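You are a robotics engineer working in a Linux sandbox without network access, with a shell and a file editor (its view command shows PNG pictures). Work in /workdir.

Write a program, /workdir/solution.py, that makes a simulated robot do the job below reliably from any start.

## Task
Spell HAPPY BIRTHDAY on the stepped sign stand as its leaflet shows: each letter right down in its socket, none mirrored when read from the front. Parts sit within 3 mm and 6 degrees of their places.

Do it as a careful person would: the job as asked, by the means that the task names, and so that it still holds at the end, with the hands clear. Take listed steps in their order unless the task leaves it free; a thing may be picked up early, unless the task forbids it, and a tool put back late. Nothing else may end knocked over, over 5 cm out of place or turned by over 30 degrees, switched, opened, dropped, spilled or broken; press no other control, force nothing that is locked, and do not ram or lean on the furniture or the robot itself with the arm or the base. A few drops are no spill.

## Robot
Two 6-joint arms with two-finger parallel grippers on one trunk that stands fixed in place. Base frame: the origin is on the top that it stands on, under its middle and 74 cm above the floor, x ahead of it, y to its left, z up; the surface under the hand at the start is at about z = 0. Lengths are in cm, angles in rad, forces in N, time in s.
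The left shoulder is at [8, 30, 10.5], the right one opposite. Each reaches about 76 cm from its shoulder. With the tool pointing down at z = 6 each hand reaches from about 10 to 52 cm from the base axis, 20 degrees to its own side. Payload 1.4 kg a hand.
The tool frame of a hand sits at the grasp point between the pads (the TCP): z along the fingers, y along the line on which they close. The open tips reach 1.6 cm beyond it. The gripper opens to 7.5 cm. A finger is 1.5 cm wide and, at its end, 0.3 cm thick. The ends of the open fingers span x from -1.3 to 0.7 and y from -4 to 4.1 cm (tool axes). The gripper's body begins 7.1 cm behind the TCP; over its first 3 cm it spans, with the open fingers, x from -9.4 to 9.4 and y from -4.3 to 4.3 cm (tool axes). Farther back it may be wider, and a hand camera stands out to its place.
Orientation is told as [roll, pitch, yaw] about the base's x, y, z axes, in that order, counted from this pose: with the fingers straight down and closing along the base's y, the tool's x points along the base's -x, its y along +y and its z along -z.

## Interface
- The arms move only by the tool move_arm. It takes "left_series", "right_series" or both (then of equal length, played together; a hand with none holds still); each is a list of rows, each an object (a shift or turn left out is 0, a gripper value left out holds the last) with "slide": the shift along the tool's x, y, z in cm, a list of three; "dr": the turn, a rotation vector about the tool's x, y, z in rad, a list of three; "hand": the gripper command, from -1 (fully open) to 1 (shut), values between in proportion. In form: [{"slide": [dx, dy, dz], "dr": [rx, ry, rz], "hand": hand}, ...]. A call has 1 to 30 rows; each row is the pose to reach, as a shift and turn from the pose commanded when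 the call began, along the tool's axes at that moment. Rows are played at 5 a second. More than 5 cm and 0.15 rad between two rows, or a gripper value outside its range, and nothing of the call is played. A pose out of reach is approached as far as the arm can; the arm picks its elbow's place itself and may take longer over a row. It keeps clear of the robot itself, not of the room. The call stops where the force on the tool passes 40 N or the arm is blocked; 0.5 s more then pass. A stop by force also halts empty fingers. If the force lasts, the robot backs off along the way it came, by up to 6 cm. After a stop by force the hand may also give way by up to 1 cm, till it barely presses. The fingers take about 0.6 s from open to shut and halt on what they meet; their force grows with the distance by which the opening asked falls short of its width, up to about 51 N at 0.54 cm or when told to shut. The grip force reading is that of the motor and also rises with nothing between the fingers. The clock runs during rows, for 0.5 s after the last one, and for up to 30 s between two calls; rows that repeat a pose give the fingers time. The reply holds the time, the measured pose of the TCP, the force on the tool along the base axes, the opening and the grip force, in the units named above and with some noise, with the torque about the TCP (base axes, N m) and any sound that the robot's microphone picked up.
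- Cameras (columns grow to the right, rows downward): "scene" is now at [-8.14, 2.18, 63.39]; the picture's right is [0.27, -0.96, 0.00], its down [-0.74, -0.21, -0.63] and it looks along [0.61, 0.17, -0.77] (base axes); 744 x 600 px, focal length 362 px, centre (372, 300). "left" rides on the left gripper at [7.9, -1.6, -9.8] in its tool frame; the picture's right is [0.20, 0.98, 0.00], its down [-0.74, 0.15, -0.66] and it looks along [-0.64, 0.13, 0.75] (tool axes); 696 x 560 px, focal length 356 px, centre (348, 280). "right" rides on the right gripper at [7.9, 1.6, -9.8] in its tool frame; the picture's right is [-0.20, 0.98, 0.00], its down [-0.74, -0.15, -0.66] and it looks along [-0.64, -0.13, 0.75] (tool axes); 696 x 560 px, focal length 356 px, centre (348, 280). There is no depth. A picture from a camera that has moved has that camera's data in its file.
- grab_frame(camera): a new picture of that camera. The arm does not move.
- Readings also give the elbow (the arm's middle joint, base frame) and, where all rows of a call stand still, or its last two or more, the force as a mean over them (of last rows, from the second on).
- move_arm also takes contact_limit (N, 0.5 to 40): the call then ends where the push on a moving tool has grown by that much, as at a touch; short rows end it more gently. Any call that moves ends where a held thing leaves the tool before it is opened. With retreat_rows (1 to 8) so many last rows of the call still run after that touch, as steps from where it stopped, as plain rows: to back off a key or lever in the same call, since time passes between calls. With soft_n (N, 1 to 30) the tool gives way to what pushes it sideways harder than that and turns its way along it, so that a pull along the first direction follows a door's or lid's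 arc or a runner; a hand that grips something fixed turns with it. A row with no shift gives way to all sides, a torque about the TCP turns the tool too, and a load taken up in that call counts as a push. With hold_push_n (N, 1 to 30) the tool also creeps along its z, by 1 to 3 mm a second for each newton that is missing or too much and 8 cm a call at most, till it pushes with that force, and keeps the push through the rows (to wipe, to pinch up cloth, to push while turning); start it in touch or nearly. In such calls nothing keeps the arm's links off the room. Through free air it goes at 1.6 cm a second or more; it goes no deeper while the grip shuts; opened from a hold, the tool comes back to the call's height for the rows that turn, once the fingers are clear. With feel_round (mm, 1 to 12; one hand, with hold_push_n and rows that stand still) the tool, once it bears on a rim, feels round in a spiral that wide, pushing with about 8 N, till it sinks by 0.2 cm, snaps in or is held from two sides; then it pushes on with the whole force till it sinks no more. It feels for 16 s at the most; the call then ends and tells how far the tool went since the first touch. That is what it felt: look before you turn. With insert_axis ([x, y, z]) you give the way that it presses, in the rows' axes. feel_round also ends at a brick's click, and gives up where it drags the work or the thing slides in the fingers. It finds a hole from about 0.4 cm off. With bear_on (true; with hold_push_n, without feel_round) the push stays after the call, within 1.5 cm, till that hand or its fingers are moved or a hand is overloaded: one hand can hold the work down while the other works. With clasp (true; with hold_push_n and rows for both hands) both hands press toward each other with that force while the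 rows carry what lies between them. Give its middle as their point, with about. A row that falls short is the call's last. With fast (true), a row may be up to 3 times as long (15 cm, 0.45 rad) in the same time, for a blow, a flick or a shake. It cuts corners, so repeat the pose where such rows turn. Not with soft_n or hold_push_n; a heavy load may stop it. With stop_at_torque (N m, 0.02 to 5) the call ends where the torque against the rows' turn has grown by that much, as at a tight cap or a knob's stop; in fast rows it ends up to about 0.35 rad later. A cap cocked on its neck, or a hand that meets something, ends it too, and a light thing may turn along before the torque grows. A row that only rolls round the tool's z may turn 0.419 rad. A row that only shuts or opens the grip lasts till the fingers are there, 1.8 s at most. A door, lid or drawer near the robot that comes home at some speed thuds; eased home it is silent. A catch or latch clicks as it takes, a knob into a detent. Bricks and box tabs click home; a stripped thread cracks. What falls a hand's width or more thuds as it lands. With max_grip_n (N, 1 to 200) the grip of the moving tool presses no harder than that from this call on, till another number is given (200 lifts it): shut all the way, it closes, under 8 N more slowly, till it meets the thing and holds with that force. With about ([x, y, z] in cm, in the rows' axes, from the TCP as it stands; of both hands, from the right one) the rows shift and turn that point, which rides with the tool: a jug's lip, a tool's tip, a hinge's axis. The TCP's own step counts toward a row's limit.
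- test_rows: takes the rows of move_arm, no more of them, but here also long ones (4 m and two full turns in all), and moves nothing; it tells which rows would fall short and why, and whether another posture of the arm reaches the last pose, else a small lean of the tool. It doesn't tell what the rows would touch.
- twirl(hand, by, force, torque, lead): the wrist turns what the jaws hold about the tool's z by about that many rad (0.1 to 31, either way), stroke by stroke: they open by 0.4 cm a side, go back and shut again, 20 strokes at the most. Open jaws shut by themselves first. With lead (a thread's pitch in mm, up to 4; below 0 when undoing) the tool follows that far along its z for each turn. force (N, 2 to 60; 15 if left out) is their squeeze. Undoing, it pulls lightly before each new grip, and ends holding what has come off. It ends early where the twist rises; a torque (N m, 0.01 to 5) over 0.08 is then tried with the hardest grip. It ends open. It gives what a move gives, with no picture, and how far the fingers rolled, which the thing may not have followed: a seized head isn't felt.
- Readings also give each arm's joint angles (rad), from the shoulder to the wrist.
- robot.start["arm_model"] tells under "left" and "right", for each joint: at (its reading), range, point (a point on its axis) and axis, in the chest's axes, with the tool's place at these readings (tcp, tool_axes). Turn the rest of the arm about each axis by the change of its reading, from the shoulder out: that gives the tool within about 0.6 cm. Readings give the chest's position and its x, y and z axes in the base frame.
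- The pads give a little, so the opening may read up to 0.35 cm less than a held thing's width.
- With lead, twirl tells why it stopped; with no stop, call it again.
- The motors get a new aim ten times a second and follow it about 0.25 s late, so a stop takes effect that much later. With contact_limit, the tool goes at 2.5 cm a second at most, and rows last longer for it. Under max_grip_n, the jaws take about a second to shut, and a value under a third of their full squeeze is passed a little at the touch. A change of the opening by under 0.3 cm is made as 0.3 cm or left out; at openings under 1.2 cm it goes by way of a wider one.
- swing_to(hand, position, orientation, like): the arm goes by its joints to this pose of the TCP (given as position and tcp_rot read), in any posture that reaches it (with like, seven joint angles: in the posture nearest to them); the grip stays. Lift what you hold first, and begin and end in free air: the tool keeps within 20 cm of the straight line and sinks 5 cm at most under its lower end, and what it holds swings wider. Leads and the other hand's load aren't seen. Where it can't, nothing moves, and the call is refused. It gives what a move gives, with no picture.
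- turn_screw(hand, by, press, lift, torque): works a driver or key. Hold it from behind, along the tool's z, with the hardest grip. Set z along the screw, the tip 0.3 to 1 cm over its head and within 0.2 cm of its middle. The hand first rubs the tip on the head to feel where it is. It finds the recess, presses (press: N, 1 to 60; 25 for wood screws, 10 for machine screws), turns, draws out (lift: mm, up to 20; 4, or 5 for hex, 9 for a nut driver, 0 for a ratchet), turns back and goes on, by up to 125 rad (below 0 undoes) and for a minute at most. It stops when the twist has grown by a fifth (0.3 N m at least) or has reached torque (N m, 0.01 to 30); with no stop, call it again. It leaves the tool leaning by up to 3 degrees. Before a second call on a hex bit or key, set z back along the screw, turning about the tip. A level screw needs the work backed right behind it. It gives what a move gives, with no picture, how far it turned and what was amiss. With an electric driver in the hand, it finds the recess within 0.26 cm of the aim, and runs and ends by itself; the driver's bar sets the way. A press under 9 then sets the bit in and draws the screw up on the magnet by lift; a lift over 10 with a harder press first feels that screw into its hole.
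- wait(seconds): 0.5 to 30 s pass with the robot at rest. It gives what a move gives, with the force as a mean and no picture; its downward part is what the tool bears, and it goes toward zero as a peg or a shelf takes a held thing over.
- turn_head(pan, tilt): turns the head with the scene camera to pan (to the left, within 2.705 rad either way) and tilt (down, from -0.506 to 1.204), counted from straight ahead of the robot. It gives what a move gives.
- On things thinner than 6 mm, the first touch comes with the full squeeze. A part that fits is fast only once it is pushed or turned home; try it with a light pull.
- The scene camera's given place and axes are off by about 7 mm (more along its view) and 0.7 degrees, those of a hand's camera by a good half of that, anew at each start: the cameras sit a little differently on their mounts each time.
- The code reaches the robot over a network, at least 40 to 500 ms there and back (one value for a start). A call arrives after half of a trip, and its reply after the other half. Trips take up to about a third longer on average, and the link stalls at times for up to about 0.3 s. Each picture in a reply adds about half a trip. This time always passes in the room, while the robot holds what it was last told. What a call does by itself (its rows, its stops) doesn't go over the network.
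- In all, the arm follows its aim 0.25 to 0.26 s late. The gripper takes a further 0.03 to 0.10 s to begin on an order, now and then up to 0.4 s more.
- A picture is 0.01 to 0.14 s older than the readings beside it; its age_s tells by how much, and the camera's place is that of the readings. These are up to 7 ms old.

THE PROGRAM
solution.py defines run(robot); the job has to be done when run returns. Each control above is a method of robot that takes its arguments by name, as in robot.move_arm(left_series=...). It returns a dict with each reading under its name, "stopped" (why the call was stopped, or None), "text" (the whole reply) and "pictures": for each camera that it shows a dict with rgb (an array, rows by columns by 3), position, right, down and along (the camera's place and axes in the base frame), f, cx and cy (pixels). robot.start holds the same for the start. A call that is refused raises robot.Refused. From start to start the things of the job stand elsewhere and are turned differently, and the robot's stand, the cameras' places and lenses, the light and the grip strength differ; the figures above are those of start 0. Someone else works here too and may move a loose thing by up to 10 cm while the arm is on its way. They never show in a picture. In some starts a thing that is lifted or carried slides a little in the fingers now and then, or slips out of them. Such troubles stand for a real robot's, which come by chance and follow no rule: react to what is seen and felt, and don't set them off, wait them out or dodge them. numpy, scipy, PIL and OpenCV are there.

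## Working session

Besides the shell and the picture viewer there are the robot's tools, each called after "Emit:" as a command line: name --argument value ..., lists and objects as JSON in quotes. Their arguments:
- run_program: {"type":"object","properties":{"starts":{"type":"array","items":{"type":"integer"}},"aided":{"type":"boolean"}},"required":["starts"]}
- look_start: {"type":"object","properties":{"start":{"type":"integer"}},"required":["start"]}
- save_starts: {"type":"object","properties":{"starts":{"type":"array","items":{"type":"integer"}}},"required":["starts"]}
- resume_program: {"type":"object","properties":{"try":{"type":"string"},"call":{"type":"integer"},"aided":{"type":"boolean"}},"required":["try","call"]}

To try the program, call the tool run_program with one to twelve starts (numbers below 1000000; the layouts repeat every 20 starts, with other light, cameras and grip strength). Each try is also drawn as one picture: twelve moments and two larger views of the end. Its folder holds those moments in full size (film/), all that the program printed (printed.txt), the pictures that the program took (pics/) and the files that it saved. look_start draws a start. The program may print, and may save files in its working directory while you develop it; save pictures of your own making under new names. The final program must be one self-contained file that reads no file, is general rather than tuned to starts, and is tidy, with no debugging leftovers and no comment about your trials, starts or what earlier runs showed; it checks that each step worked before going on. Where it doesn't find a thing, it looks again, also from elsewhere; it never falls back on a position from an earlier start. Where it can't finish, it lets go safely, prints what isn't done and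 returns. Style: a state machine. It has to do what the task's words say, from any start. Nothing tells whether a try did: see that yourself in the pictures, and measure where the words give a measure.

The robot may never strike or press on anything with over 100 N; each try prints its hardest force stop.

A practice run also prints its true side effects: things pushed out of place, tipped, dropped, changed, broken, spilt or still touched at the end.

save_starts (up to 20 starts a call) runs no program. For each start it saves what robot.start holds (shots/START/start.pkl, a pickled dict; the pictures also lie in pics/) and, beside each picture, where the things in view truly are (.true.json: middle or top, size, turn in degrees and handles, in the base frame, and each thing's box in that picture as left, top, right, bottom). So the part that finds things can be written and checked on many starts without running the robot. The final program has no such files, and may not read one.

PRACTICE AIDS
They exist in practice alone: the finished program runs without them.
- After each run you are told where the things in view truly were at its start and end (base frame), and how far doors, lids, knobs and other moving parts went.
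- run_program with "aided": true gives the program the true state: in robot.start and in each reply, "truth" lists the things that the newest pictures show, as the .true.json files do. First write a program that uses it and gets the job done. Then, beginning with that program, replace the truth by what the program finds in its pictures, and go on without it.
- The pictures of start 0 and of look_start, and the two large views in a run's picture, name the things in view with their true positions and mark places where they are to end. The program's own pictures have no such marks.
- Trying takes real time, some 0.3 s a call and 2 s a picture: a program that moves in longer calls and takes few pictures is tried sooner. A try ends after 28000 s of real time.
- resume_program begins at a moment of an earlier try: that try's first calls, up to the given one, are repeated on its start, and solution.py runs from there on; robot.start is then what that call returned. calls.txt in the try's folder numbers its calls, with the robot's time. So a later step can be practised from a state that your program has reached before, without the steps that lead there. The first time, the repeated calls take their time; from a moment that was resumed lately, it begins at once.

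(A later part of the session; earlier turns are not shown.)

Emit:
run_program --starts '[100,102,103,104,105,106,107,108,109,110,112,114]'

```text
start 100: the program ran to its end; ended at 622 s after 348 calls; force stops 0; side effects: signr is still touched; picture: runs/017_start100/film.png
truly, at the start (base frame, cm): birthday sign stand middle [36.2, 15.6, 3.4], turned -86.0 degrees; capital h sign letter middle [25.8, 3.9, 2.5], turned -49.0 degrees; capital p sign letter middle [43.0, -8.8, 2.5], turned -146.0 degrees; capital p sign letter middle [41.5, 43.3, 2.5], turned -62.0 degrees; capital y sign letter middle [24.9, 13.1, 2.5], turned 49.0 degrees; capital b sign letter middle [21.2, -3.9, 2.5], turned -109.0 degrees; capital i sign letter middle [37.1, 37.5, 2.5], turned 133.0 degrees; capital r sign letter middle [20.3, 19.8, 2.5], turned -48.0 degrees; capital t sign letter middle [19.2, 10.5, 2.5], turned -107.0 degrees; capital h sign letter middle [33.7, -7.6, 2.5], turned -57.0 degrees; capital d sign letter middle [24.6, 30.0, 2.5], turned -78.0 degrees; capital a sign letter middle [25.1, -13.0, 2.5], turned -163.0 degrees; capital y sign letter middle [32.2, 45.2, 2.5], turned -52.0 degrees; screen panel middle [42.0, -27.0, 2.0], turned -90.0 degrees; eraser bar middle [33.0, -27.0, 2.8], turned 0.0 degrees; parts rest middle [35.0, -27.0, 1.0], turned -90.0 degrees
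truly, at the end (base frame, cm): birthday sign stand middle [36.2, 15.6, 3.4], turned -86.0 degrees; capital h sign letter middle [38.9, 23.8, 8.5], turned -85.0 degrees; capital a sign letter middle [39.2, 19.8, 8.5], turned -85.0 degrees; capital p sign letter middle [39.8, 11.8, 8.5], turned -85.0 degrees; capital p sign letter middle [39.5, 15.8, 8.5], turned -85.0 degrees; capital y sign letter middle [24.9, 13.1, 2.5], turned 49.0 degrees; capital b sign letter middle [32.7, 29.3, 3.9], turned -86.0 degrees; capital i sign letter middle [32.9, 25.3, 3.9], turned -86.0 degrees; capital r sign letter middle [17.7, 50.4, 46.5], turned 59.0 degrees; capital t sign letter middle [19.2, 10.5, 2.5], turned -107.0 degrees; capital h sign letter middle [33.7, -7.6, 2.5], turned -57.0 degrees; capital d sign letter middle [24.6, 30.0, 2.5], turned -78.0 degrees; capital a sign letter middle [25.1, -13.0, 2.5], turned -163.0 degrees; capital y sign letter middle [40.1, 7.8, 8.5], turned 94.0 degrees
Traceback (most recent call last):
  File "solution.py", line 1869, in debug_run
    job.run()
    ~~~~~~~^^
  File "solution.py", line 1391, in run
    state = state()
  File "solution.py", line 1569, in locate
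    note('locate', fit.hits, fit.share, twist_between(room.stand.pose, fit.pose))
                   ^^^^^^^^
AttributeError: 'NoneType' object has no attribute 'hits'

calls 348 pictures 69 cpu 71

start 102: the program ran to its end; ended at 898 s after 442 calls; force stops 0; side effects: none; picture: runs/017_start102/film.png
truly, at the start (base frame, cm): birthday sign stand middle [42.7, 17.5, 3.4], turned -98.0 degrees; capital h sign letter middle [28.8, -4.8, 2.5], turned -80.0 degrees; capital a sign letter middle [20.1, 41.2, 2.5], turned 63.0 degrees; capital p sign letter middle [46.3, -5.4, 2.5], turned -170.0 degrees; capital p sign letter middle [47.1, 39.1, 2.5], turned -142.0 degrees; capital y sign letter middle [26.0, 19.2, 2.5], turned 32.0 degrees; capital b sign letter middle [38.8, -3.9, 2.5], turned -85.0 degrees; capital i sign letter middle [29.4, 29.2, 2.5], turned 139.0 degrees; capital r sign letter middle [29.7, 14.5, 2.5], turned -7.0 degrees; capital t sign letter middle [29.3, 3.9, 2.5], turned -102.0 degrees; capital h sign letter middle [52.6, -16.5, 2.5], turned -63.0 degrees; capital d sign letter middle [39.6, 44.1, 2.5], turned 79.0 degrees; capital a sign letter middle [39.9, -10.0, 2.5], turned 143.0 degrees; capital y sign letter middle [38.8, 50.3, 2.5], turned 30.0 degrees; eraser bar middle [38.0, -27.0, 2.8], turned 0.0 degrees; parts rest middle [40.0, -27.0, 1.0], turned -90.0 degrees
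truly, at the end (base frame, cm): birthday sign stand middle [42.7, 17.5, 3.4], turned -98.0 degrees; capital h sign letter middle [47.2, 25.0, 8.5], turned 82.0 degrees; capital a sign letter middle [46.6, 21.0, 8.5], turned -98.0 degrees; capital p sign letter middle [45.5, 13.1, 8.5], turned -98.0 degrees; capital p sign letter middle [46.0, 17.0, 8.5], turned -98.0 degrees; capital y sign letter middle [26.0, 19.2, 2.5], turned 32.0 degrees; capital b sign letter middle [42.3, 31.7, 3.9], turned -98.0 degrees; capital i sign letter middle [41.7, 27.8, 3.9], turned -98.0 degrees; capital r sign letter middle [41.1, 23.8, 3.9], turned -98.0 degrees; capital t sign letter middle [40.6, 19.9, 3.9], turned 82.0 degrees; capital h sign letter middle [52.6, -16.5, 2.5], turned -63.0 degrees; capital d sign letter middle [39.6, 44.1, 2.5], turned 79.0 degrees; capital a sign letter middle [39.9, -10.0, 2.5], turned 143.0 degrees; capital y sign letter middle [44.9, 9.1, 8.5], turned -98.0 degrees
Traceback (most recent call last):
  File "solution.py", line 1869, in debug_run
    job.run()
    ~~~~~~~^^
  File "solution.py", line 1391, in run
    state = state()
  File "solution.py", line 1569, in locate
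    note('locate', fit.hits, fit.share, twist_between(room.stand.pose, fit.pose))
                   ^^^^^^^^
AttributeError: 'NoneType' object has no attribute 'hits'

calls 442 pictures 86 cpu 81

start 103: the program ran to its end; ended at 585 s after 353 calls; force stops 0; side effects: signr is still touched; picture: runs/017_start103/film.png
truly, at the start (base frame, cm): birthday sign stand middle [38.9, 6.9, 3.4], turned -87.0 degrees; capital h sign letter middle [21.4, -14.6, 2.5], turned -94.0 degrees; capital a sign letter middle [17.1, 22.4, 2.5], turned 81.0 degrees; capital p sign letter middle [37.3, -20.6, 2.5], turned 174.0 degrees; capital p sign letter middle [41.8, 29.1, 2.5], turned -50.0 degrees; capital y sign letter middle [25.8, 20.0, 2.5], turned -14.0 degrees; capital b sign letter middle [36.8, -15.3, 2.5], turned -94.0 degrees; capital i sign letter middle [35.2, 30.8, 2.5], turned -179.0 degrees; capital r sign letter middle [27.0, 11.2, 2.5], turned -45.0 degrees; capital t sign letter middle [26.1, -1.8, 2.5], turned -149.0 degrees; capital h sign letter middle [43.9, -24.4, 2.5], turned -45.0 degrees; capital d sign letter middle [19.5, 15.7, 2.5], turned 129.0 degrees; capital a sign letter middle [31.3, -16.9, 2.5], turned -81.0 degrees; capital y sign letter middle [35.1, 39.1, 2.5], turned 89.0 degrees; screen panel middle [42.0, -37.0, 2.0], turned -90.0 degrees; eraser bar middle [33.0, -37.0, 2.8], turned 0.0 degrees
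truly, at the end (base frame, cm): birthday sign stand middle [38.9, 6.9, 3.4], turned -87.0 degrees; capital h sign letter middle [41.8, 15.0, 8.5], turned -87.0 degrees; capital a sign letter middle [42.0, 11.1, 8.5], turned 93.0 degrees; capital p sign letter middle [42.4, 3.1, 8.5], turned -87.0 degrees; capital p sign letter middle [42.2, 7.1, 8.5], turned -88.0 degrees; capital y sign letter middle [42.5, -0.9, 8.5], turned -87.0 degrees; capital b sign letter middle [35.8, 20.8, 3.9], turned -88.0 degrees; capital i sign letter middle [35.9, 16.8, 3.9], turned 93.0 degrees; capital r sign letter middle [18.2, 49.9, 45.3], turned 62.0 degrees; capital t sign letter middle [26.1, -1.8, 2.5], turned -149.0 degrees; capital h sign letter middle [43.9, -24.4, 2.5], turned -45.0 degrees; capital d sign letter middle [19.5, 15.7, 2.5], turned 129.0 degrees; capital a sign letter middle [31.3, -16.9, 2.5], turned -81.0 degrees; capital y sign letter middle [35.1, 39.1, 2.5], turned 89.0 degrees
Traceback (most recent call last):
  File "solution.py", line 1869, in debug_run
    job.run()
    ~~~~~~~^^
  File "solution.py", line 1391, in run
    state = state()
  File "solution.py", line 1569, in locate
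    note('locate', fit.hits, fit.share, twist_between(room.stand.pose, fit.pose))
                   ^^^^^^^^
AttributeError: 'NoneType' object has no attribute 'hits'

calls 353 pictures 70 cpu 72

start 104: the program ran to its end; ended at 596 s after 316 calls; force stops 0; side effects: none; picture: runs/017_start104/film.png
truly, at the start (base frame, cm): birthday sign stand middle [35.7, 12.4, 3.4], turned -86.0 degrees; capital h sign letter middle [14.3, -0.2, 2.5], turned -85.0 degrees; capital a sign letter middle [17.0, 33.1, 2.5], turned 101.0 degrees; capital p sign letter middle [40.4, -7.9, 2.5], turned 171.0 degrees; capital p sign letter middle [44.0, 37.3, 2.5], turned -79.0 degrees; capital y sign letter middle [12.8, 11.2, 2.5], turned 47.0 degrees; capital b sign letter middle [32.9, -12.9, 2.5], turned -116.0 degrees; capital i sign letter middle [29.2, 32.7, 2.5], turned 109.0 degrees; capital r sign letter middle [25.5, 21.6, 2.5], turned -4.0 degrees; capital t sign letter middle [24.8, 2.5, 2.5], turned -137.0 degrees; capital h sign letter middle [18.7, -7.3, 2.5], turned -45.0 degrees; capital d sign letter middle [16.4, 23.8, 2.5], turned 78.0 degrees; capital a sign letter middle [11.6, -13.6, 2.5], turned -158.0 degrees; capital y sign letter middle [33.0, 41.1, 2.5], turned -79.0 degrees; screen panel middle [37.0, -32.0, 2.0], turned -90.0 degrees; parts rest middle [30.0, -32.0, 1.0], turned -90.0 degrees
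truly, at the end (base frame, cm): birthday sign stand middle [35.7, 12.4, 3.4], turned -86.0 degrees; capital h sign letter middle [14.3, -0.2, 2.5], turned -85.0 degrees; capital a sign letter middle [17.0, 33.1, 2.5], turned 101.0 degrees; capital p sign letter middle [40.4, -7.9, 2.5], turned 171.0 degrees; capital p sign letter middle [44.0, 37.3, 2.5], turned -79.0 degrees; capital y sign letter middle [12.8, 11.2, 2.5], turned 47.0 degrees; capital b sign letter middle [32.9, -12.9, 2.5], turned -116.0 degrees; capital i sign letter middle [29.2, 32.7, 2.5], turned 109.0 degrees; capital r sign letter middle [25.5, 21.6, 2.5], turned -4.0 degrees; capital t sign letter middle [24.8, 2.5, 2.5], turned -137.0 degrees; capital h sign letter middle [18.7, -7.3, 2.5], turned -45.0 degrees; capital d sign letter middle [16.4, 23.8, 2.5], turned 78.0 degrees; capital a sign letter middle [11.6, -13.6, 2.5], turned -158.0 degrees; capital y sign letter middle [33.0, 41.1, 2.5], turned -79.0 degrees; drawing board case middle [25.7, -54.0, 1.0], turned -90.0 degrees
not done
calls 316 pictures 84 cpu 78

start 105: the program ran to its end; ended at 74 s after 50 calls; force stops 0; side effects: none; picture: runs/017_start105/film.png
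truly, at the start (base frame, cm): birthday sign stand middle [35.3, 16.1, 3.4], turned -88.0 degrees; capital h sign letter middle [25.1, 6.5, 2.5], turned -81.0 degrees; capital p sign letter middle [42.9, -4.2, 2.5], turned -152.0 degrees; capital p sign letter middle [43.5, 37.3, 2.5], turned -69.0 degrees; capital y sign letter middle [24.3, 28.4, 2.5], turned 116.0 degrees; capital b sign letter middle [36.0, -4.0, 2.5], turned -4.0 degrees; capital i sign letter middle [32.9, 36.5, 2.5], turned 121.0 degrees; capital r sign letter middle [23.9, 16.9, 2.5], turned -48.0 degrees; capital t sign letter middle [19.3, 8.0, 2.5], turned -95.0 degrees; capital h sign letter middle [23.0, -2.8, 2.5], turned 179.0 degrees; capital d sign letter middle [23.1, 35.2, 2.5], turned 134.0 degrees; capital a sign letter middle [24.2, -11.5, 2.5], turned 145.0 degrees; capital y sign letter middle [36.6, 47.3, 2.5], turned -48.0 degrees; screen panel middle [42.0, -27.0, 2.0], turned -90.0 degrees; eraser bar middle [33.0, -27.0, 2.8], turned 0.0 degrees; parts rest middle [35.0, -27.0, 1.0], turned -90.0 degrees
truly, at the end (base frame, cm): birthday sign stand middle [35.3, 16.1, 3.4], turned -88.0 degrees; capital h sign letter middle [25.1, 6.5, 2.5], turned -81.0 degrees; capital p sign letter middle [42.9, -4.2, 2.5], turned -152.0 degrees; capital p sign letter middle [43.5, 37.3, 2.5], turned -69.0 degrees; capital y sign letter middle [24.3, 28.4, 2.5], turned 116.0 degrees; capital b sign letter middle [36.0, -4.0, 2.5], turned -4.0 degrees; capital i sign letter middle [32.9, 36.5, 2.5], turned 121.0 degrees; capital r sign letter middle [23.9, 16.9, 2.5], turned -48.0 degrees; capital t sign letter middle [19.3, 8.0, 2.5], turned -95.0 degrees; capital h sign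 letter middle [23.0, -2.8, 2.5], turned 179.0 degrees; capital d sign letter middle [23.1, 35.2, 2.5], turned 134.0 degrees; capital a sign letter middle [24.2, -11.5, 2.5], turned 145.0 degrees; capital y sign letter middle [36.6, 47.3, 2.5], turned -48.0 degrees; drawing board case middle [30.7, -49.0, 1.0], turned -90.0 degrees
not done
calls 50 pictures 0 cpu 48

start 106: the program ran to its end; ended at 562 s after 287 calls; force stops 0; side effects: signy is still touched; picture: runs/017_start106/film.png
truly, at the start (base frame, cm): birthday sign stand middle [45.3, 10.4, 3.4], turned -86.0 degrees; capital h sign letter middle [24.5, 2.1, 2.5], turned -112.0 degrees; capital a sign letter middle [31.5, 43.1, 2.5], turned 5.0 degrees; capital p sign letter middle [35.0, -3.0, 2.5], turned -3.0 degrees; capital p sign letter middle [43.6, 36.3, 2.5], turned -38.0 degrees; capital y sign letter middle [34.3, 25.8, 2.5], turned -17.0 degrees; capital b sign letter middle [38.8, -10.3, 2.5], turned -142.0 degrees; capital i sign letter middle [39.0, 33.5, 2.5], turned 98.0 degrees; capital r sign letter middle [33.4, 4.2, 2.5], turned -45.0 degrees; capital t sign letter middle [22.7, 12.1, 2.5], turned -91.0 degrees; capital h sign letter middle [53.0, -20.6, 2.5], turned -111.0 degrees; capital d sign letter middle [26.4, 30.6, 2.5], turned 50.0 degrees; capital a sign letter middle [41.6, -18.6, 2.5], turned -136.0 degrees; capital y sign letter middle [37.4, 41.4, 2.5], turned -61.0 degrees; eraser bar middle [38.0, -32.0, 2.8], turned 0.0 degrees; parts rest middle [40.0, -32.0, 1.0], turned -90.0 degrees
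truly, at the end (base frame, cm): birthday sign stand middle [45.3, 10.4, 3.4], turned -86.0 degrees; capital h sign letter middle [48.0, 18.6, 8.5], turned -86.0 degrees; capital a sign letter middle [48.3, 14.6, 8.5], turned -86.0 degrees; capital p sign letter middle [48.8, 6.6, 8.5], turned -86.0 degrees; capital p sign letter middle [48.5, 10.6, 8.5], turned -86.0 degrees; capital y sign letter middle [49.2, 2.2, 52.2], turned -108.0 degrees; capital b sign letter middle [38.8, -10.3, 2.5], turned -142.0 degrees; capital i sign letter middle [39.0, 33.5, 2.5], turned 98.0 degrees; capital r sign letter middle [33.4, 4.2, 2.5], turned -45.0 degrees; capital t sign letter middle [22.7, 12.1, 2.5], turned -91.0 degrees; capital h sign letter middle [53.0, -20.6, 2.5], turned -111.0 degrees; capital d sign letter middle [26.4, 30.6, 2.5], turned 50.0 degrees; capital a sign letter middle [41.6, -18.6, 2.5], turned -136.0 degrees
not done
calls 287 pictures 54 cpu 52

start 107: the program ran to its end; ended at 625 s after 378 calls; force stops 0; side effects: none; picture: runs/017_start107/film.png
truly, at the start (base frame, cm): birthday sign stand middle [44.2, 15.1, 3.4], turned -89.0 degrees; capital h sign letter middle [23.5, 2.4, 2.5], turned -107.0 degrees; capital a sign letter middle [21.6, 40.9, 2.5], turned 87.0 degrees; capital p sign letter middle [51.4, -5.8, 2.5], turned -124.0 degrees; capital p sign letter middle [46.8, 38.2, 2.5], turned -70.0 degrees; capital y sign letter middle [22.8, 17.1, 2.5], turned 11.0 degrees; capital b sign letter middle [39.1, -6.6, 2.5], turned -105.0 degrees; capital i sign letter middle [35.6, 36.4, 2.5], turned 90.0 degrees; capital r sign letter middle [34.5, 17.7, 2.5], turned 125.0 degrees; capital t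 sign letter middle [23.2, 12.2, 2.5], turned -135.0 degrees; capital h sign letter middle [34.3, -1.3, 2.5], turned -113.0 degrees; capital d sign letter middle [40.0, 44.0, 2.5], turned 19.0 degrees; capital a sign letter middle [41.5, -17.4, 2.5], turned 179.0 degrees; capital y sign letter middle [51.5, 51.3, 2.5], turned 64.0 degrees; eraser bar middle [38.0, -27.0, 2.8], turned 0.0 degrees; parts rest middle [40.0, -27.0, 1.0], turned -90.0 degrees
truly, at the end (base frame, cm): birthday sign stand middle [44.2, 15.1, 3.4], turned -89.0 degrees; capital h sign letter middle [23.5, 2.4, 2.5], turned -107.0 degrees; capital a sign letter middle [47.4, 19.2, 8.5], turned -89.0 degrees; capital p sign letter middle [47.6, 11.2, 8.5], turned -89.0 degrees; capital p sign letter middle [47.5, 15.2, 8.5], turned -89.0 degrees; capital y sign letter middle [47.7, 7.2, 8.5], turned -89.0 degrees; capital b sign letter middle [41.4, 29.0, 3.9], turned -89.0 degrees; capital i sign letter middle [41.5, 25.0, 3.9], turned 92.0 degrees; capital r sign letter middle [41.6, 21.1, 3.9], turned -89.0 degrees; capital t sign letter middle [23.2, 12.2, 2.5], turned -135.0 degrees; capital h sign letter middle [47.4, 23.2, 8.5], turned -90.0 degrees; capital d sign letter middle [40.0, 44.0, 2.5], turned 19.0 degrees; capital a sign letter middle [41.5, -17.4, 2.5], turned 179.0 degrees; capital y sign letter middle [51.5, 51.3, 2.5], turned 64.0 degrees
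Traceback (most recent call last):
  File "solution.py", line 1869, in debug_run
    job.run()
    ~~~~~~~^^
  File "solution.py", line 1391, in run
    state = state()
  File "solution.py", line 1569, in locate
    note('locate', fit.hits, fit.share, twist_between(room.stand.pose, fit.pose))
                   ^^^^^^^^
AttributeError: 'NoneType' object has no attribute 'hits'

calls 378 pictures 74 cpu 63

start 108: the program ran to its end; ended at 340 s after 178 calls; force stops 0; side effects: none; picture: runs/017_start108/film.png
truly, at the start (base frame, cm): birthday sign stand middle [43.3, 20.3, 3.4], turned -95.0 degrees; capital h sign letter middle [33.1, 4.6, 2.5], turned -68.0 degrees; capital p sign letter middle [46.9, -5.1, 2.5], turned 12.0 degrees; capital p sign letter middle [49.7, 44.8, 2.5], turned -29.0 degrees; capital y sign letter middle [32.6, 29.2, 2.5], turned -25.0 degrees; capital b sign letter middle [41.0, -2.4, 2.5], turned -129.0 degrees; capital i sign letter middle [39.4, 40.5, 2.5], turned 95.0 degrees; capital r sign letter middle [28.2, 23.3, 2.5], turned 138.0 degrees; capital t sign letter middle [30.2, 13.9, 2.5], turned -130.0 degrees; capital h sign letter middle [37.4, -10.6, 2.5], turned -111.0 degrees; capital d sign letter middle [29.1, 35.9, 2.5], turned 79.0 degrees; capital a sign letter middle [24.5, -5.9, 2.5], turned -172.0 degrees; capital y sign letter middle [42.0, 52.2, 2.5], turned -29.0 degrees; eraser bar middle [38.0, -22.0, 2.8], turned 0.0 degrees; parts rest middle [40.0, -22.0, 1.0], turned -90.0 degrees; screen panel middle [47.0, -22.0, 2.0], turned -90.0 degrees
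truly, at the end (base frame, cm): birthday sign stand middle [43.3, 20.3, 3.4], turned -95.0 degrees; capital h sign letter middle [47.2, 28.0, 8.5], turned 86.0 degrees; capital p sign letter middle [46.9, -5.1, 2.5], turned 12.0 degrees; capital p sign letter middle [46.5, 20.0, 8.5], turned -95.0 degrees; capital y sign letter middle [32.6, 29.2, 2.5], turned -25.0 degrees; capital b sign letter middle [41.0, -2.4, 2.5], turned -129.0 degrees; capital i sign letter middle [39.4, 40.5, 2.5], turned 95.0 degrees; capital r sign letter middle [28.2, 23.3, 2.5], turned 138.0 degrees; capital t sign letter middle [30.2, 13.9, 2.5], turned -130.0 degrees; capital h sign letter middle [37.4, -10.6, 2.5], turned -111.0 degrees; capital d sign letter middle [29.1, 35.9, 2.5], turned 79.0 degrees; capital a sign letter middle [46.9, 24.0, 8.5], turned 85.0 degrees; birthday sign leaflet middle [62.8, 16.1, 13.3], turned -94.0 degrees; screen panel middle [47.0, -22.0, 2.0], turned -90.0 degrees
not done
calls 178 pictures 36 cpu 45

start 109: the program ran to its end; ended at 412 s after 194 calls; force stops 0; side effects: signa is still touched; picture: runs/017_start109/film.png
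truly, at the start (base frame, cm): birthday sign stand middle [43.0, 24.0, 3.4], turned -96.0 degrees; capital h sign letter middle [27.4, 8.4, 2.5], turned -68.0 degrees; capital a sign letter middle [23.2, 36.5, 2.5], turned 90.0 degrees; capital p sign letter middle [49.3, -3.4, 2.5], turned -147.0 degrees; capital p sign letter middle [48.4, 46.2, 2.5], turned -71.0 degrees; capital y sign letter middle [25.5, 29.5, 2.5], turned 6.0 degrees; capital b sign letter middle [41.2, 0.8, 2.5], turned -128.0 degrees; capital i sign letter middle [38.3, 46.7, 2.5], turned 127.0 degrees; capital r sign letter middle [32.2, 24.9, 2.5], turned 57.0 degrees; capital t sign letter middle [29.3, 18.2, 2.5], turned -150.0 degrees; capital h sign letter middle [44.1, -8.0, 2.5], turned -64.0 degrees; capital d sign letter middle [30.6, 31.3, 2.5], turned 70.0 degrees; capital a sign letter middle [33.4, -5.7, 2.5], turned 166.0 degrees; capital y sign letter middle [51.2, 51.4, 2.5], turned -37.0 degrees; eraser bar middle [38.0, -22.0, 2.8], turned 0.0 degrees; parts rest middle [40.0, -22.0, 1.0], turned -90.0 degrees
truly, at the end (base frame, cm): birthday sign stand middle [43.0, 24.0, 3.4], turned -96.0 degrees; capital h sign letter middle [47.0, 31.7, 8.5], turned 85.0 degrees; capital a sign letter middle [46.8, 27.4, 10.3], turned -96.0 degrees; capital p sign letter middle [49.3, -3.4, 2.5], turned -147.0 degrees; capital y sign letter middle [25.5, 29.5, 2.5], turned 6.0 degrees; capital b sign letter middle [41.2, 0.8, 2.5], turned -128.0 degrees; capital r sign letter middle [32.2, 24.9, 2.5], turned 57.0 degrees; capital t sign letter middle [29.3, 18.2, 2.5], turned -150.0 degrees; capital h sign letter middle [44.1, -8.0, 2.5], turned -64.0 degrees; capital d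 sign letter middle [30.6, 31.3, 2.5], turned 70.0 degrees; capital a sign letter middle [33.4, -5.7, 2.5], turned 166.0 degrees; birthday sign leaflet middle [62.5, 21.4, 13.3], turned -90.0 degrees
not done
calls 194 pictures 37 cpu 38

start 110: the program ran to its end; ended at 96 s after 50 calls; force stops 0; side effects: none; picture: runs/017_start110/film.png
truly, at the start (base frame, cm): birthday sign stand middle [38.1, 9.1, 3.4], turned -86.0 degrees; capital h sign letter middle [20.5, -2.3, 2.5], turned -113.0 degrees; capital a sign letter middle [25.6, 39.1, 2.5], turned 116.0 degrees; capital p sign letter middle [45.3, -14.2, 2.5], turned -144.0 degrees; capital p sign letter middle [37.8, 31.2, 2.5], turned -41.0 degrees; capital y sign letter middle [17.5, 4.0, 2.5], turned 2.0 degrees; capital b sign letter middle [21.6, -8.4, 2.5], turned -76.0 degrees; capital i sign letter middle [28.8, 31.3, 2.5], turned -54.0 degrees; capital r sign letter middle [26.7, 5.7, 2.5], turned -13.0 degrees; capital t sign letter middle [21.1, 9.0, 2.5], turned -161.0 degrees; capital h sign letter middle [35.0, -21.8, 2.5], turned 24.0 degrees; capital d sign letter middle [28.5, 19.3, 2.5], turned 89.0 degrees; capital a sign letter middle [28.5, -21.9, 2.5], turned 151.0 degrees; capital y sign letter middle [39.7, 38.8, 2.5], turned -100.0 degrees; screen panel middle [42.0, -37.0, 2.0], turned -90.0 degrees; eraser bar middle [33.0, -37.0, 2.8], turned 0.0 degrees
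truly, at the end (base frame, cm): birthday sign stand middle [38.1, 9.1, 3.4], turned -86.0 degrees; capital h sign letter middle [20.5, -2.3, 2.5], turned -113.0 degrees; capital a sign letter middle [25.6, 39.1, 2.5], turned 116.0 degrees; capital p sign letter middle [45.3, -14.2, 2.5], turned -144.0 degrees; capital p sign letter middle [37.8, 31.2, 2.5], turned -41.0 degrees; capital y sign letter middle [17.5, 4.0, 2.5], turned 2.0 degrees; capital b sign letter middle [21.6, -8.4, 2.5], turned -76.0 degrees; capital i sign letter middle [28.8, 31.3, 2.5], turned -54.0 degrees; capital r sign letter middle [26.7, 5.7, 2.5], turned -13.0 degrees; capital t sign letter middle [21.1, 9.0, 2.5], turned -161.0 degrees; capital h sign letter middle [35.0, -21.8, 2.5], turned 24.0 degrees; capital d sign letter middle [28.5, 19.3, 2.5], turned 89.0 degrees; capital a sign letter middle [28.5, -21.9, 2.5], turned 151.0 degrees; capital y sign letter middle [39.7, 38.8, 2.5], turned -100.0 degrees; drawing stylus middle [25.9, -37.0, 2.1], turned -90.0 degrees
not done
calls 50 pictures 0 cpu 71

start 112: the program ran to its end; ended at 571 s after 332 calls; force stops 0; side effects: signr is still touched; picture: runs/017_start112/film.png
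truly, at the start (base frame, cm): birthday sign stand middle [42.6, 21.7, 3.4], turned -95.0 degrees; capital h sign letter middle [28.5, 9.0, 2.5], turned -93.0 degrees; capital a sign letter middle [25.5, 39.1, 2.5], turned -110.0 degrees; capital p sign letter middle [46.8, 0.1, 2.5], turned -160.0 degrees; capital p sign letter middle [40.8, 48.8, 2.5], turned -27.0 degrees; capital y sign letter middle [27.8, 29.8, 2.5], turned -7.0 degrees; capital b sign letter middle [36.5, 0.2, 2.5], turned -107.0 degrees; capital i sign letter middle [32.3, 47.2, 2.5], turned 115.0 degrees; capital r sign letter middle [26.8, 25.3, 2.5], turned -9.0 degrees; capital t sign letter middle [25.7, 14.7, 2.5], turned -129.0 degrees; capital h sign letter middle [53.4, -6.9, 2.5], turned -81.0 degrees; capital d sign letter middle [38.6, 43.4, 2.5], turned 58.0 degrees; capital a sign letter middle [41.7, -5.0, 2.5], turned 166.0 degrees; capital y sign letter middle [52.7, 51.8, 2.5], turned -39.0 degrees; eraser bar middle [38.0, -22.0, 2.8], turned 0.0 degrees; parts rest middle [40.0, -22.0, 1.0], turned -90.0 degrees
truly, at the end (base frame, cm): birthday sign stand middle [42.6, 21.7, 3.4], turned -95.0 degrees; capital h sign letter middle [46.6, 29.4, 8.5], turned 85.0 degrees; capital a sign letter middle [46.3, 25.4, 8.5], turned 85.0 degrees; capital p sign letter middle [45.6, 17.5, 8.5], turned -94.0 degrees; capital p sign letter middle [45.9, 21.4, 8.5], turned -95.0 degrees; capital y sign letter middle [45.2, 13.4, 8.5], turned -95.0 degrees; capital b sign letter middle [41.3, 35.9, 3.9], turned -95.0 degrees; capital i sign letter middle [41.0, 31.9, 3.9], turned 86.0 degrees; capital r sign letter middle [17.5, 50.8, 46.2], turned 55.0 degrees; capital t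 sign letter middle [25.7, 14.7, 2.5], turned -129.0 degrees; capital h sign letter middle [53.4, -6.9, 2.5], turned -81.0 degrees; capital d sign letter middle [38.6, 43.4, 2.5], turned 58.0 degrees; capital a sign letter middle [41.7, -5.0, 2.5], turned 166.0 degrees; capital y sign letter middle [52.7, 51.8, 2.5], turned -39.0 degrees
Traceback (most recent call last):
  File "solution.py", line 1869, in debug_run
    job.run()
    ~~~~~~~^^
  File "solution.py", line 1391, in run
    state = state()
  File "solution.py", line 1569, in locate
    note('locate', fit.hits, fit.share, twist_between(room.stand.pose, fit.pose))
                   ^^^^^^^^
AttributeError: 'NoneType' object has no attribute 'hits'

calls 332 pictures 68 cpu 64

start 114: the program ran to its end; ended at 494 s after 305 calls; force stops 0; side effects: none; picture: runs/017_start114/film.png
truly, at the start (base frame, cm): birthday sign stand middle [37.8, 18.3, 3.4], turned -87.0 degrees; capital h sign letter middle [23.9, 0.4, 2.5], turned -75.0 degrees; capital a sign letter middle [29.0, 48.1, 2.5], turned 86.0 degrees; capital p sign letter middle [40.0, -6.6, 2.5], turned -101.0 degrees; capital p sign letter middle [44.1, 40.5, 2.5], turned -72.0 degrees; capital y sign letter middle [24.0, 27.9, 2.5], turned -149.0 degrees; capital b sign letter middle [31.6, -6.9, 2.5], turned -75.0 degrees; capital i sign letter middle [31.4, 41.1, 2.5], turned 96.0 degrees; capital r sign letter middle [26.1, 15.8, 2.5], turned -163.0 degrees; capital t sign letter middle [21.9, 6.7, 2.5], turned -144.0 degrees; capital h sign letter middle [32.2, -15.2, 2.5], turned -58.0 degrees; capital d sign letter middle [20.1, 36.6, 2.5], turned 119.0 degrees; capital a sign letter middle [24.0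, -14.0, 2.5], turned -29.0 degrees; capital y sign letter middle [37.7, 45.1, 2.5], turned -59.0 degrees; screen panel middle [42.0, -27.0, 2.0], turned -90.0 degrees; eraser bar middle [33.0, -27.0, 2.8], turned 0.0 degrees
truly, at the end (base frame, cm): birthday sign stand middle [37.8, 18.3, 3.4], turned -87.0 degrees; capital h sign letter middle [40.7, 26.5, 8.5], turned -87.0 degrees; capital a sign letter middle [40.9, 22.5, 8.5], turned -87.0 degrees; capital p sign letter middle [41.3, 14.5, 8.5], turned -87.0 degrees; capital p sign letter middle [41.1, 18.5, 8.5], turned -87.0 degrees; capital y sign letter middle [24.0, 27.9, 2.5], turned -149.0 degrees; capital b sign letter middle [34.6, 32.2, 3.9], turned -87.0 degrees; capital i sign letter middle [34.8, 28.2, 3.9], turned -88.0 degrees; capital r sign letter middle [26.1, 15.8, 2.5], turned -163.0 degrees; capital t sign letter middle [21.9, 6.7, 2.5], turned -144.0 degrees; capital h sign letter middle [32.2, -15.2, 2.5], turned -58.0 degrees; capital d sign letter middle [20.1, 36.6, 2.5], turned 119.0 degrees; capital a sign letter middle [24.0, -14.0, 2.5], turned -29.0 degrees; capital y sign letter middle [41.4, 10.5, 8.5], turned 92.0 degrees
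Traceback (most recent call last):
  File "solution.py", line 1869, in debug_run
    job.run()
    ~~~~~~~^^
  File "solution.py", line 1391, in run
    state = state()
  File "solution.py", line 1569, in locate
    note('locate', fit.hits, fit.share, twist_between(room.stand.pose, fit.pose))
                   ^^^^^^^^
AttributeError: 'NoneType' object has no attribute 'hits'

calls 305 pictures 63 cpu 61
```

```bash
cd /workdir/runs; for s in 105 110; do echo == $s; head -12 017_start$s/notes.txt; done; for s in 100 104 106 108 109; do echo == $s; grep -B3 -A2 "moved in" 017_start$s/notes.txt | head -24; done
```

```text
== 105
[8] locate 578 0.917 [-0.001  0.001 -1.617 -0.004 -0.015 -0.   ]
[9]   head 630 0.246 0.05
[9]   head found (579, 155, (np.float64(1.6327946012414283), np.float64(0.014784118313844867)))
[9] moved in calibrate
[11] locate 577 0.916 [ 0.002 -0.005 -1.604 -0.004 -0.015 -0.   ]
[12]   head 630 0.248 0.06
[12]   head found (579, 156, (np.float64(1.6192331215467408), np.float64(0.01541611644427487)))
[12] moved in calibrate
[14] locate 578 0.917 [-0.    -0.011 -1.607 -0.004 -0.015  0.   ]
[15]   head 630 0.243 0.051
[15]   head found (578, 153, (np.float64(1.6156141256814402), np.float64(0.014760997878323774)))
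[15] moved in calibrate
== 110
[8] locate 591 0.932 [ 0.003  0.    -1.251  0.002  0.002 -0.   ]
[9]   head 634 0.273 0.155
[9]   head found (588, 173, (np.float64(1.2438249496595755), np.float64(0.003341591556120716)))
[9] moved in calibrate
[11] locate 590 0.931 [ 0.001 -0.006 -1.246  0.003  0.002  0.   ]
[12]   head 634 0.265 0.158
[12]   head found (588, 168, (np.float64(1.2463565661921447), np.float64(0.003307233984202387)))
[12] moved in calibrate
[14] locate 588 0.927 [ 0.001 -0.003 -1.246  0.003  0.002 -0.   ]
[15]   head 634 0.267 0.158
[15]   head found (589, 169, (np.float64(1.245819179292173), np.float64(0.003309210346088326)))
[15] moved in calibrate
== 100
[342]   head 211 0.716 0.004
[344]   hold 77 79 99 [-0.024 -0.038  0.007 -0.005  0.001 -0.01 ] 
[344]   stand 161 0.491 0.05
[344] moved in carry
== 104
[24]   head 342 0.798 0.378
[27]   head 320 0.484 0.35
[27]   head found (270, 155, (np.float64(0.7458878349717514), np.float64(0.009227786343243465)))
[27] moved in calibrate
[30] locate 588 0.927 [-0.008  0.004 -0.817 -0.007 -0.008  0.   ]
[31]   head 634 0.885 0.479
--
[46]   head 348 0.816 0.381
[49]   head 324 0.627 0.371
[49]   head found (274, 203, (np.float64(0.7439718533889751), np.float64(0.009507667574859702)))
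[49] moved in calibrate
[52] locate 588 0.927 [-0.011  0.018 -0.823 -0.007 -0.008  0.001]
[53]   head 634 0.883 0.482
--
[68]   head 345 0.794 0.381
[71]   head 325 0.455 0.346
[71]   head found (271, 148, (np.float64(0.7441147606926887), np.float64(0.00974670668470681)))
[71] moved in calibrate
[74] locate 587 0.926 [-0.01   0.011 -0.822 -0.007 -0.008  0.001]
[75]   head 634 0.894 0.482
--
[90]   head 344 0.785 0.379
[93]   head 325 0.452 0.348
[93]   head found (275, 147, (np.float64(0.743058540437451), np.float64(0.009491164551023272)))
== 106
== 108
== 109
```

```bash
cd /workdir/runs; grep -h "push\|FAILED\|MOVED\|halted\|STOP\|gone\|not shown\|changed" 017_start*/notes.txt | cut -c1-150 | head -150
```

```text
[84]   push (0, 0) [0.036 0.012] [ 0.001 -0.074] -0.08 [ 1.  -1.2  5.7]
[114]   push (0, 0) [ 0.061 -0.097] [-0.016 -0.088] 0.044 [-0.2  0.6  4.7]
[141]   push (0, 0) [ 0.012 -0.103] [0.056 0.041] 0.686 [0.9 0.9 7.6]
[143]   hold 40 54 95 [-0.01  -0.02   0.202 -0.002 -0.012  0.003] MOVED
[146]   push (0.25, 0) [ 0.267 -0.034] [0.34  0.008] 1.015 [ 1.4  1.1 10.7]
[154]   push (-0.25, 0) [-0.26 -0.1 ] [-0.188 -0.06 ] 0.255 [ 3.3 -0.6  6.9]
[161]   push (0.12, 0.22) [0.137 0.152] [0.14  0.172] 1.002 [ 3.   0.3 11.2]
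[169]   push (-0.12, -0.22) [-0.064 -0.289] [-0.137 -0.09 ] 0.22 [1.7 0.8 6.6]
[192]   hold 54 68 112 [ 0.064 -0.025  0.078  0.001  0.026  0.003] MOVED
[203]   push (0, 0) [-0.047  0.095] [0.055 0.125] 0.865 [1.  0.8 4.5]
[211]   push (0.25, 0) [ 0.295 -0.036] [ 0.625 -0.158] 0.876 [2.2 1.2 7.4]
[219]   push (-0.25, 0) [-0.345 -0.023] [-0.234 -0.128] 0.159 [2.1 1.  4. ]
[250]   push (0, 0) [-0.    -0.065] [-0.081 -0.017] 0.014 [ 0.4 -0.6  4.3]
[270]   hold 39 70 116 [-0.052 -0.017 -0.259  0.001 -0.023  0.001] MOVED
[279]   push (0, 0) [ 0.018 -0.074] [-0.021 -0.016] 0.009 [0.3 1.3 7.9]
[299]   hold 51 78 103 [ 0.276  0.034  0.123  0.    -0.029  0.001] MOVED
[308]   push (0, 0) [-0.023 -0.1  ] [-0.108 -0.261] 0.85 [ 0.4  0.3 12.3]
[316]   push (0.25, 0) [ 0.249 -0.094] [ 0.212 -0.031] 0.799 [ 0.1  0.3 13.5]
[324]   push (-0.25, 0) [-0.24  -0.066] [-0.236  0.044] 0.033 [ 1.6 -0.1  7.7]
[88]   push (0, 0) [-0.05  -0.007] [-0.03   0.133] -0.043 [ 2.4 -0.4  5.9]
[119]   push (0, 0) [0.015 0.096] [ 0.012 -0.138] 0.023 [0.7 0.  5.4]
[153]   push (0, 0) [0.005 0.112] [-0.103  0.167] -0.07 [-0.2  0.5  3.9]
[175]   hold 35 49 86 [ 0.107 -0.037  0.148  0.002  0.017  0.002] MOVED
[209]   push (0, 0) [-0.029  0.061] [0.017 0.214] 0.542 [ 0.  -0.3  6. ]
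[216]   push (0.25, 0) [0.285 0.093] [ 0.227 -0.041] 0.457 [ 3.7 -0.6  7.6]
[223]   push (-0.25, 0) [-0.227  0.115] [-0.17  -0.026] -0.149 [ 0.5 -2.1  5.1]
[253]   push (0, 0) [-0.059  0.001] [-0.045  0.013] 0.615 [ 4.7 -1.5  8. ]
[258]   push (0.25, 0) [0.212 0.047] [0.275 0.043] 0.763 [ 2.8  0.  10. ]
[266]   push (-0.25, 0) [-0.286 -0.   ] [-0.315  0.002] 0.078 [ 7.4 -4.6  6.2]
[297]   push (0, 0) [-0.091 -0.088] [-0.118 -0.028] -0.034 [3.  1.9 7.1]
[326]   push (0, 0) [-0.025 -0.016] [-0.017 -0.211] 0.734 [1.8 0.  8.9]
[334]   push (0.25, 0) [0.173 0.03 ] [0.129 0.032] 0.571 [ 1.8 -1.   8.8]
[342]   push (-0.25, 0) [-0.348 -0.078] [-0.367 -0.218] 0.699 [-0.3  0.4 10.4]
[350]   push (0.12, 0.22) [0.041 0.261] [0.036 0.129] -0.036 [1.1 0.2 6.6]
[377]   push (0, 0) [-0.132 -0.05 ] [-0.07  -0.002] 0.507 [ 1.8 -0.2  8.6]
[385]   push (0.25, 0) [0.163 0.006] [ 0.09  -0.083] -0.005 [2.  0.1 6. ]
[415]   push (0, 0) [-0.089 -0.044] [-0.067 -0.238] 0.752 [0.1 0.1 7.6]
[420]   push (0.25, 0) [ 0.119 -0.069] [0.058 0.042] 0.591 [ 0.6 -0.5  9.2]
[428]   push (-0.25, 0) [-0.394  0.012] [-0.383 -0.128] 0.75 [-0.6  0.   7.7]
[434]   push (0.12, 0.22) [0.026 0.225] [0.007 0.132] 0.018 [ 0.7 -0.4  6.7]
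[88]   push (0, 0) [ 0.017 -0.013] [0.065 0.056] -0.102 [0.9 1.  5. ]
[115]   FAILED
[131]   push (0, 0) [-0.021 -0.053] [-0.066  0.102] -0.018 [ 1.9 -1.   4.8]
[162]   push (0, 0) [0.013 0.036] [0.023 0.081] -0.063 [ 1.1 -1.   4.2]
[163]   hold 10 18 26 [-0.251  0.086 -0.683  0.007  0.04  -0.001] MOVED
[183]   hold 52 65 115 [ 0.162 -0.037  0.114  0.     0.019 -0.001] MOVED
[188]   push (0, 0) [0.003 0.039] [-0.045  0.054] 0.855 [-0.6 -1.4  5.5]
[194]   push (0.25, 0) [ 0.273 -0.051] [ 0.607 -0.252] 0.942 [ 1.3 -0.4  6.6]
[202]   push (-0.25, 0) [-0.193 -0.089] [-0.278 -0.074] 0.13 [-3.8 -2.1  2.1]
[229]   hold 20 29 76 [-0.097 -0.025 -0.085  0.008  0.068 -0.   ] MOVED
[235]   push (0, 0) [0.086 0.051] [0.044 0.06 ] 0.7 [1.9 0.  5.2]
[241]   push (0.25, 0) [0.269 0.097] [0.447 0.149] 0.871 [-0.7  2.1  6. ]
[249]   push (-0.25, 0) [-0.261  0.006] [0.011 0.144] 0.139 [ 1.8 -0.2  3.2]
[283]   push (0, 0) [0.016 0.113] [-0.118  0.152] 0.534 [1.4 1.5 8.7]
[291]   push (0.25, 0) [0.242 0.032] [0.485 0.079] 0.683 [-0.3  2.6 10.1]
[296]   push (-0.25, 0) [-0.258  0.067] [-0.204  0.153] -0.025 [1.1 1.  7.6]
[320]   hold 23 33 69 [ 0.057  0.007  0.276  0.004 -0.008  0.001] MOVED
[326]   push (0, 0) [-0.001  0.072] [0.02  0.116] 0.112 [ 1.2 -0.7  7.1]
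[85]   hold 42 55 120 [-0.274 -0.011 -0.236  0.002  0.019 -0.001] MOVED
[93]   push (0, 0) [0.005 0.016] [-0.019  0.063] -0.214 [ 4.4 -1.2  5.3]
[123]   push (0, 0) [-0.016  0.107] [ 0.015 -0.012] 0.719 [1.  0.  6.7]
[129]   push (0.25, 0) [0.268 0.053] [ 0.228 -0.028] 0.763 [1.6 0.  7.1]
[135]   push (-0.25, 0) [-0.317  0.037] [-0.361  0.114] 0.032 [ 4.  -0.8  4.6]
[166]   push (0, 0) [-0.017  0.099] [-0.1    0.046] -0.086 [ 3.7 -0.4  4.5]
[198]   push (0, 0) [-0.087  0.113] [-0.171 -0.047] -0.018 [ 1.  -0.2  3.2]
[219]   hold 43 79 130 [-0.     0.    -0.253  0.002  0.03   0.003] MOVED
[229]   push (0, 0) [-0.12   0.031] [0.118 0.112] 0.704 [ 0.1 -0.5  5.5]
[234]   push (0.25, 0) [ 0.165 -0.041] [0.321 0.149] 0.731 [ 2.9 -0.7  4.7]
[242]   push (-0.25, 0) [-0.422  0.078] [-0.436  0.099] 0.693 [ 2.6 -0.7  5.5]
[250]   push (0.12, 0.22) [-0.181  0.022] [-0.208 -0.079] 0.697 [ 1.8 -0.4  5.3]
[258]   push (-0.12, -0.22) [-0.207 -0.227] [ 0.044 -0.059] 0.708 [ 2.6 -1.3  5.8]
[266]   push (-0.12, 0.22) [-0.193  0.371] [-0.097  0.545] 0.799 [ 2.3 -0.9  6.5]
[274]   push (0.12, -0.22) [-0.005 -0.163] [ 0.215 -0.093] 0.743 [ 2.6 -1.4  5.9]
[275]   FAILED
[280] halted in insert the seat is out of reach
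[281] halted in divert no spot for the letter
[282] halted in divert no spot for the letter
[283] halted in divert no spot for the letter
[284] halted in divert no spot for the letter
[285] halted in divert no spot for the letter
[286] halted in divert no spot for the letter
[287] halted in divert no spot for the letter
[82]   hold 54 71 112 [-0.166 -0.076 -0.213 -0.003 -0.007  0.009] MOVED
[88]   push (0, 0) [ 0.034 -0.009] [0.161 0.038] -0.254 [-1.8 -0.4  2.8]
[117]   push (0, 0) [ 0.09  -0.019] [-0.016 -0.075] -0.086 [ 3.4 -0.8  3.8]
[150]   push (0, 0) [-0.011 -0.01 ] [ 0.007 -0.047] -0.106 [ 4.8 -0.5  6.4]
[211]   push (0, 0) [-0.03  -0.013] [ 0.022 -0.085] -0.136 [ 4.9 -2.5  6.7]
[236]   push (0, 0) [ 0.051 -0.01 ] [ 0.027 -0.059] -0.056 [ 3.  -1.1  4.6]
[270]   push (0, 0) [0.045 0.024] [ 0.036 -0.04 ] 0.02 [2.1 0.5 5.3]
[300]   push (0, 0) [ 0.044 -0.048] [-0.057 -0.305] 0.723 [ 1.8 -0.3  8.8]
[308]   push (0.25, 0) [ 0.273 -0.117] [ 0.259 -0.123] 0.71 [ 0.7 -0.1  8.3]
[316]   push (-0.25, 0) [-0.206  0.   ] [-0.284 -0.169] 0.716 [ 0.1 -0.4  9.3]
[324]   push (0.12, 0.22) [0.151 0.053] [0.01  0.049] 0.552 [ 1.4 -0.2  8.7]
[331]   push (-0.12, -0.22) [-0.087 -0.239] [-0.103 -0.267] 0.734 [1.  0.5 9.1]
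[337]   push (-0.12, 0.22) [-0.072  0.177] [-0.059  0.099] 0.023 [0.5 0.6 5.1]
[370]   push (0, 0) [0.061 0.046] [-0.048  0.037] -0.022 [ 1.9 -0.6  6.2]
[94]   push (0, 0) [-0.017  0.057] [ 0.089 -0.053] 0.786 [ 1.1 -0.2  7.4]
[102]   push (0.25, 0) [0.237 0.044] [ 0.224 -0.065] 0.784 [2.5 1.3 7.4]
[110]   push (-0.25, 0) [-0.36  -0.076] [-0.323 -0.011] -0.014 [2.3 0.  4.9]
[140]   push (0, 0) [-0.163 -0.057] [0.047 0.043] -0.025 [-2.3 -0.5  3.8]
[173]   push (0, 0) [ 0.061 -0.021] [-0.037  0.071] -0.034 [ 2.6 -0.4  5.3]
[178] halted in choose no way to bring the letter to its seat
[178] halted in choose no way to bring the letter to its seat
[178] halted in choose no way to bring the letter to its seat
[178] halted in choose no way to bring the letter to its seat
[178] halted in choose no way to bring the letter to its seat
[178] halted in choose no way to bring the letter to its seat
[178] halted in choose no way to bring the letter to its seat
[178] halted in choose no way to bring the letter to its seat
[178] halted in choose no way to bring the letter to its seat
[178] halted in choose no way to bring the letter to its seat
[178] halted in choose no way to bring the letter to its seat
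[90]   push (0, 0) [ 0.04  -0.009] [0.072 0.067] 0.566 [ 2.7 -0.5  7. ]
[98]   push (0.25, 0) [0.237 0.047] [ 0.183 -0.013] 0.604 [ 2.3 -0.1  6.8]
[105]   push (-0.25, 0) [-0.275 -0.014] [-0.284 -0.015] 0.655 [1.6 0.6 5.2]
[107]   hold 43 89 120 [-0.103 -0.004 -0.372 -0.     0.034  0.   ] MOVED
[113]   push (0.12, 0.22) [0.046 0.288] [0.188 0.088] 0.007 [ 5.9 -0.3  6.2]
[141]   push (0, 0) [0.06  0.004] [0.178 0.139] 0.852 [1.9 0.4 7.2]
[143]   hold 26 35 64 [ 0.123 -0.019  0.313 -0.007 -0.02  -0.002] MOVED
[149]   push (0.25, 0) [0.341 0.008] [0.415 0.066] 1.113 [-4.1  1.6  8.8]
[157]   push (-0.25, 0) [-0.152  0.005] [-0.244 -0.035] 0.354 [1.4 0.1 6.5]
[165]   push (0.12, 0.22) [0.157 0.146] [0.12  0.085] 0.963 [0.8 0.9 7.9]
[173]   push (-0.12, -0.22) [-0.    -0.291] [-0.184 -0.068] 0.318 [-1.   0.1  6.6]
[179]   push (-0.12, 0.22) [-0.046  0.246] [-0.113  0.027] 0.326 [ 2.4 -0.9  5.8]
[187]   push (0.12, -0.22) [ 0.27  -0.245] [ 0.285 -0.185] 1.089 [ 2.3 -0.9 10.9]
[188]   FAILED
[190]   hold 17 40 92 [ 0.227  0.025 -0.497  0.006 -0.07   0.005] MOVED
[194] halted in insert the seat is out of reach
[194] halted in divert no spot for the letter
[194] halted in divert no spot for the letter
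[194] halted in divert no spot for the letter
[194] halted in divert no spot for the letter
[194] halted in divert no spot for the letter
[194] halted in divert no spot for the letter
[194] halted in divert no spot for the letter
[90]   push (0, 0) [-0.031  0.009] [-0.003  0.011] 0.636 [ 1.9 -0.5  6.3]
[97]   push (0.25, 0) [ 0.254 -0.003] [0.28 0.07] 0.77 [ 2.6 -0.3  8.3]
[105]   push (-0.25, 0) [-0.225 -0.044] [-0.273  0.062] 0.05 [2.4 0.  4.9]
[133]   push (0, 0) [-0.122  0.065] [-0.073 -0.048] 0.046 [ 2.8 -1.   5.2]
[163]   push (0, 0) [-0.056  0.058] [-0.052 -0.066] -0.015 [ 3.  -0.1  6.3]
[188]   hold 60 75 88 [ 0.153 -0.035  0.182  0.004  0.022  0.   ] MOVED
[223]   push (0, 0) [-0.058  0.031] [-0.068 -0.049] 0.015 [ 2.8 -0.7  5.4]
[224]   hold 9 16 24 [-0.223  0.052 -0.627  0.004  0.029 -0.001] MOVED
[243]   hold 32 65 118 [ 0.12   0.053 -0.207  0.009  0.018  0.003] MOVED
[250]   push (0, 0) [-0.061 -0.064] [-0.085 -0.087] 0.102 [-0.5  0.5  3.9]
[282]   push (0, 0) [-0.1   -0.035] [-0.095  0.027] -0.013 [-0.7 -0.1  4.2]
[309]   push (0, 0) [-0.084 -0.024] [-0.106  0.064] -0.005 [ 0.8 -0.1  7.7]
[86]   push (0, 0) [-0.039  0.059] [0.012 0.001] 0.036 [ 1.2 -0.1  8.3]
[116]   push (0, 0) [ 0.012 -0.028] [0.08  0.013] 0.033 [ 3.4 -0.1  5.6]
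[146]   push (0, 0) [0.04  0.031] [ 0.051 -0.002] 0.01 [ 2.5 -0.2  7.3]
```

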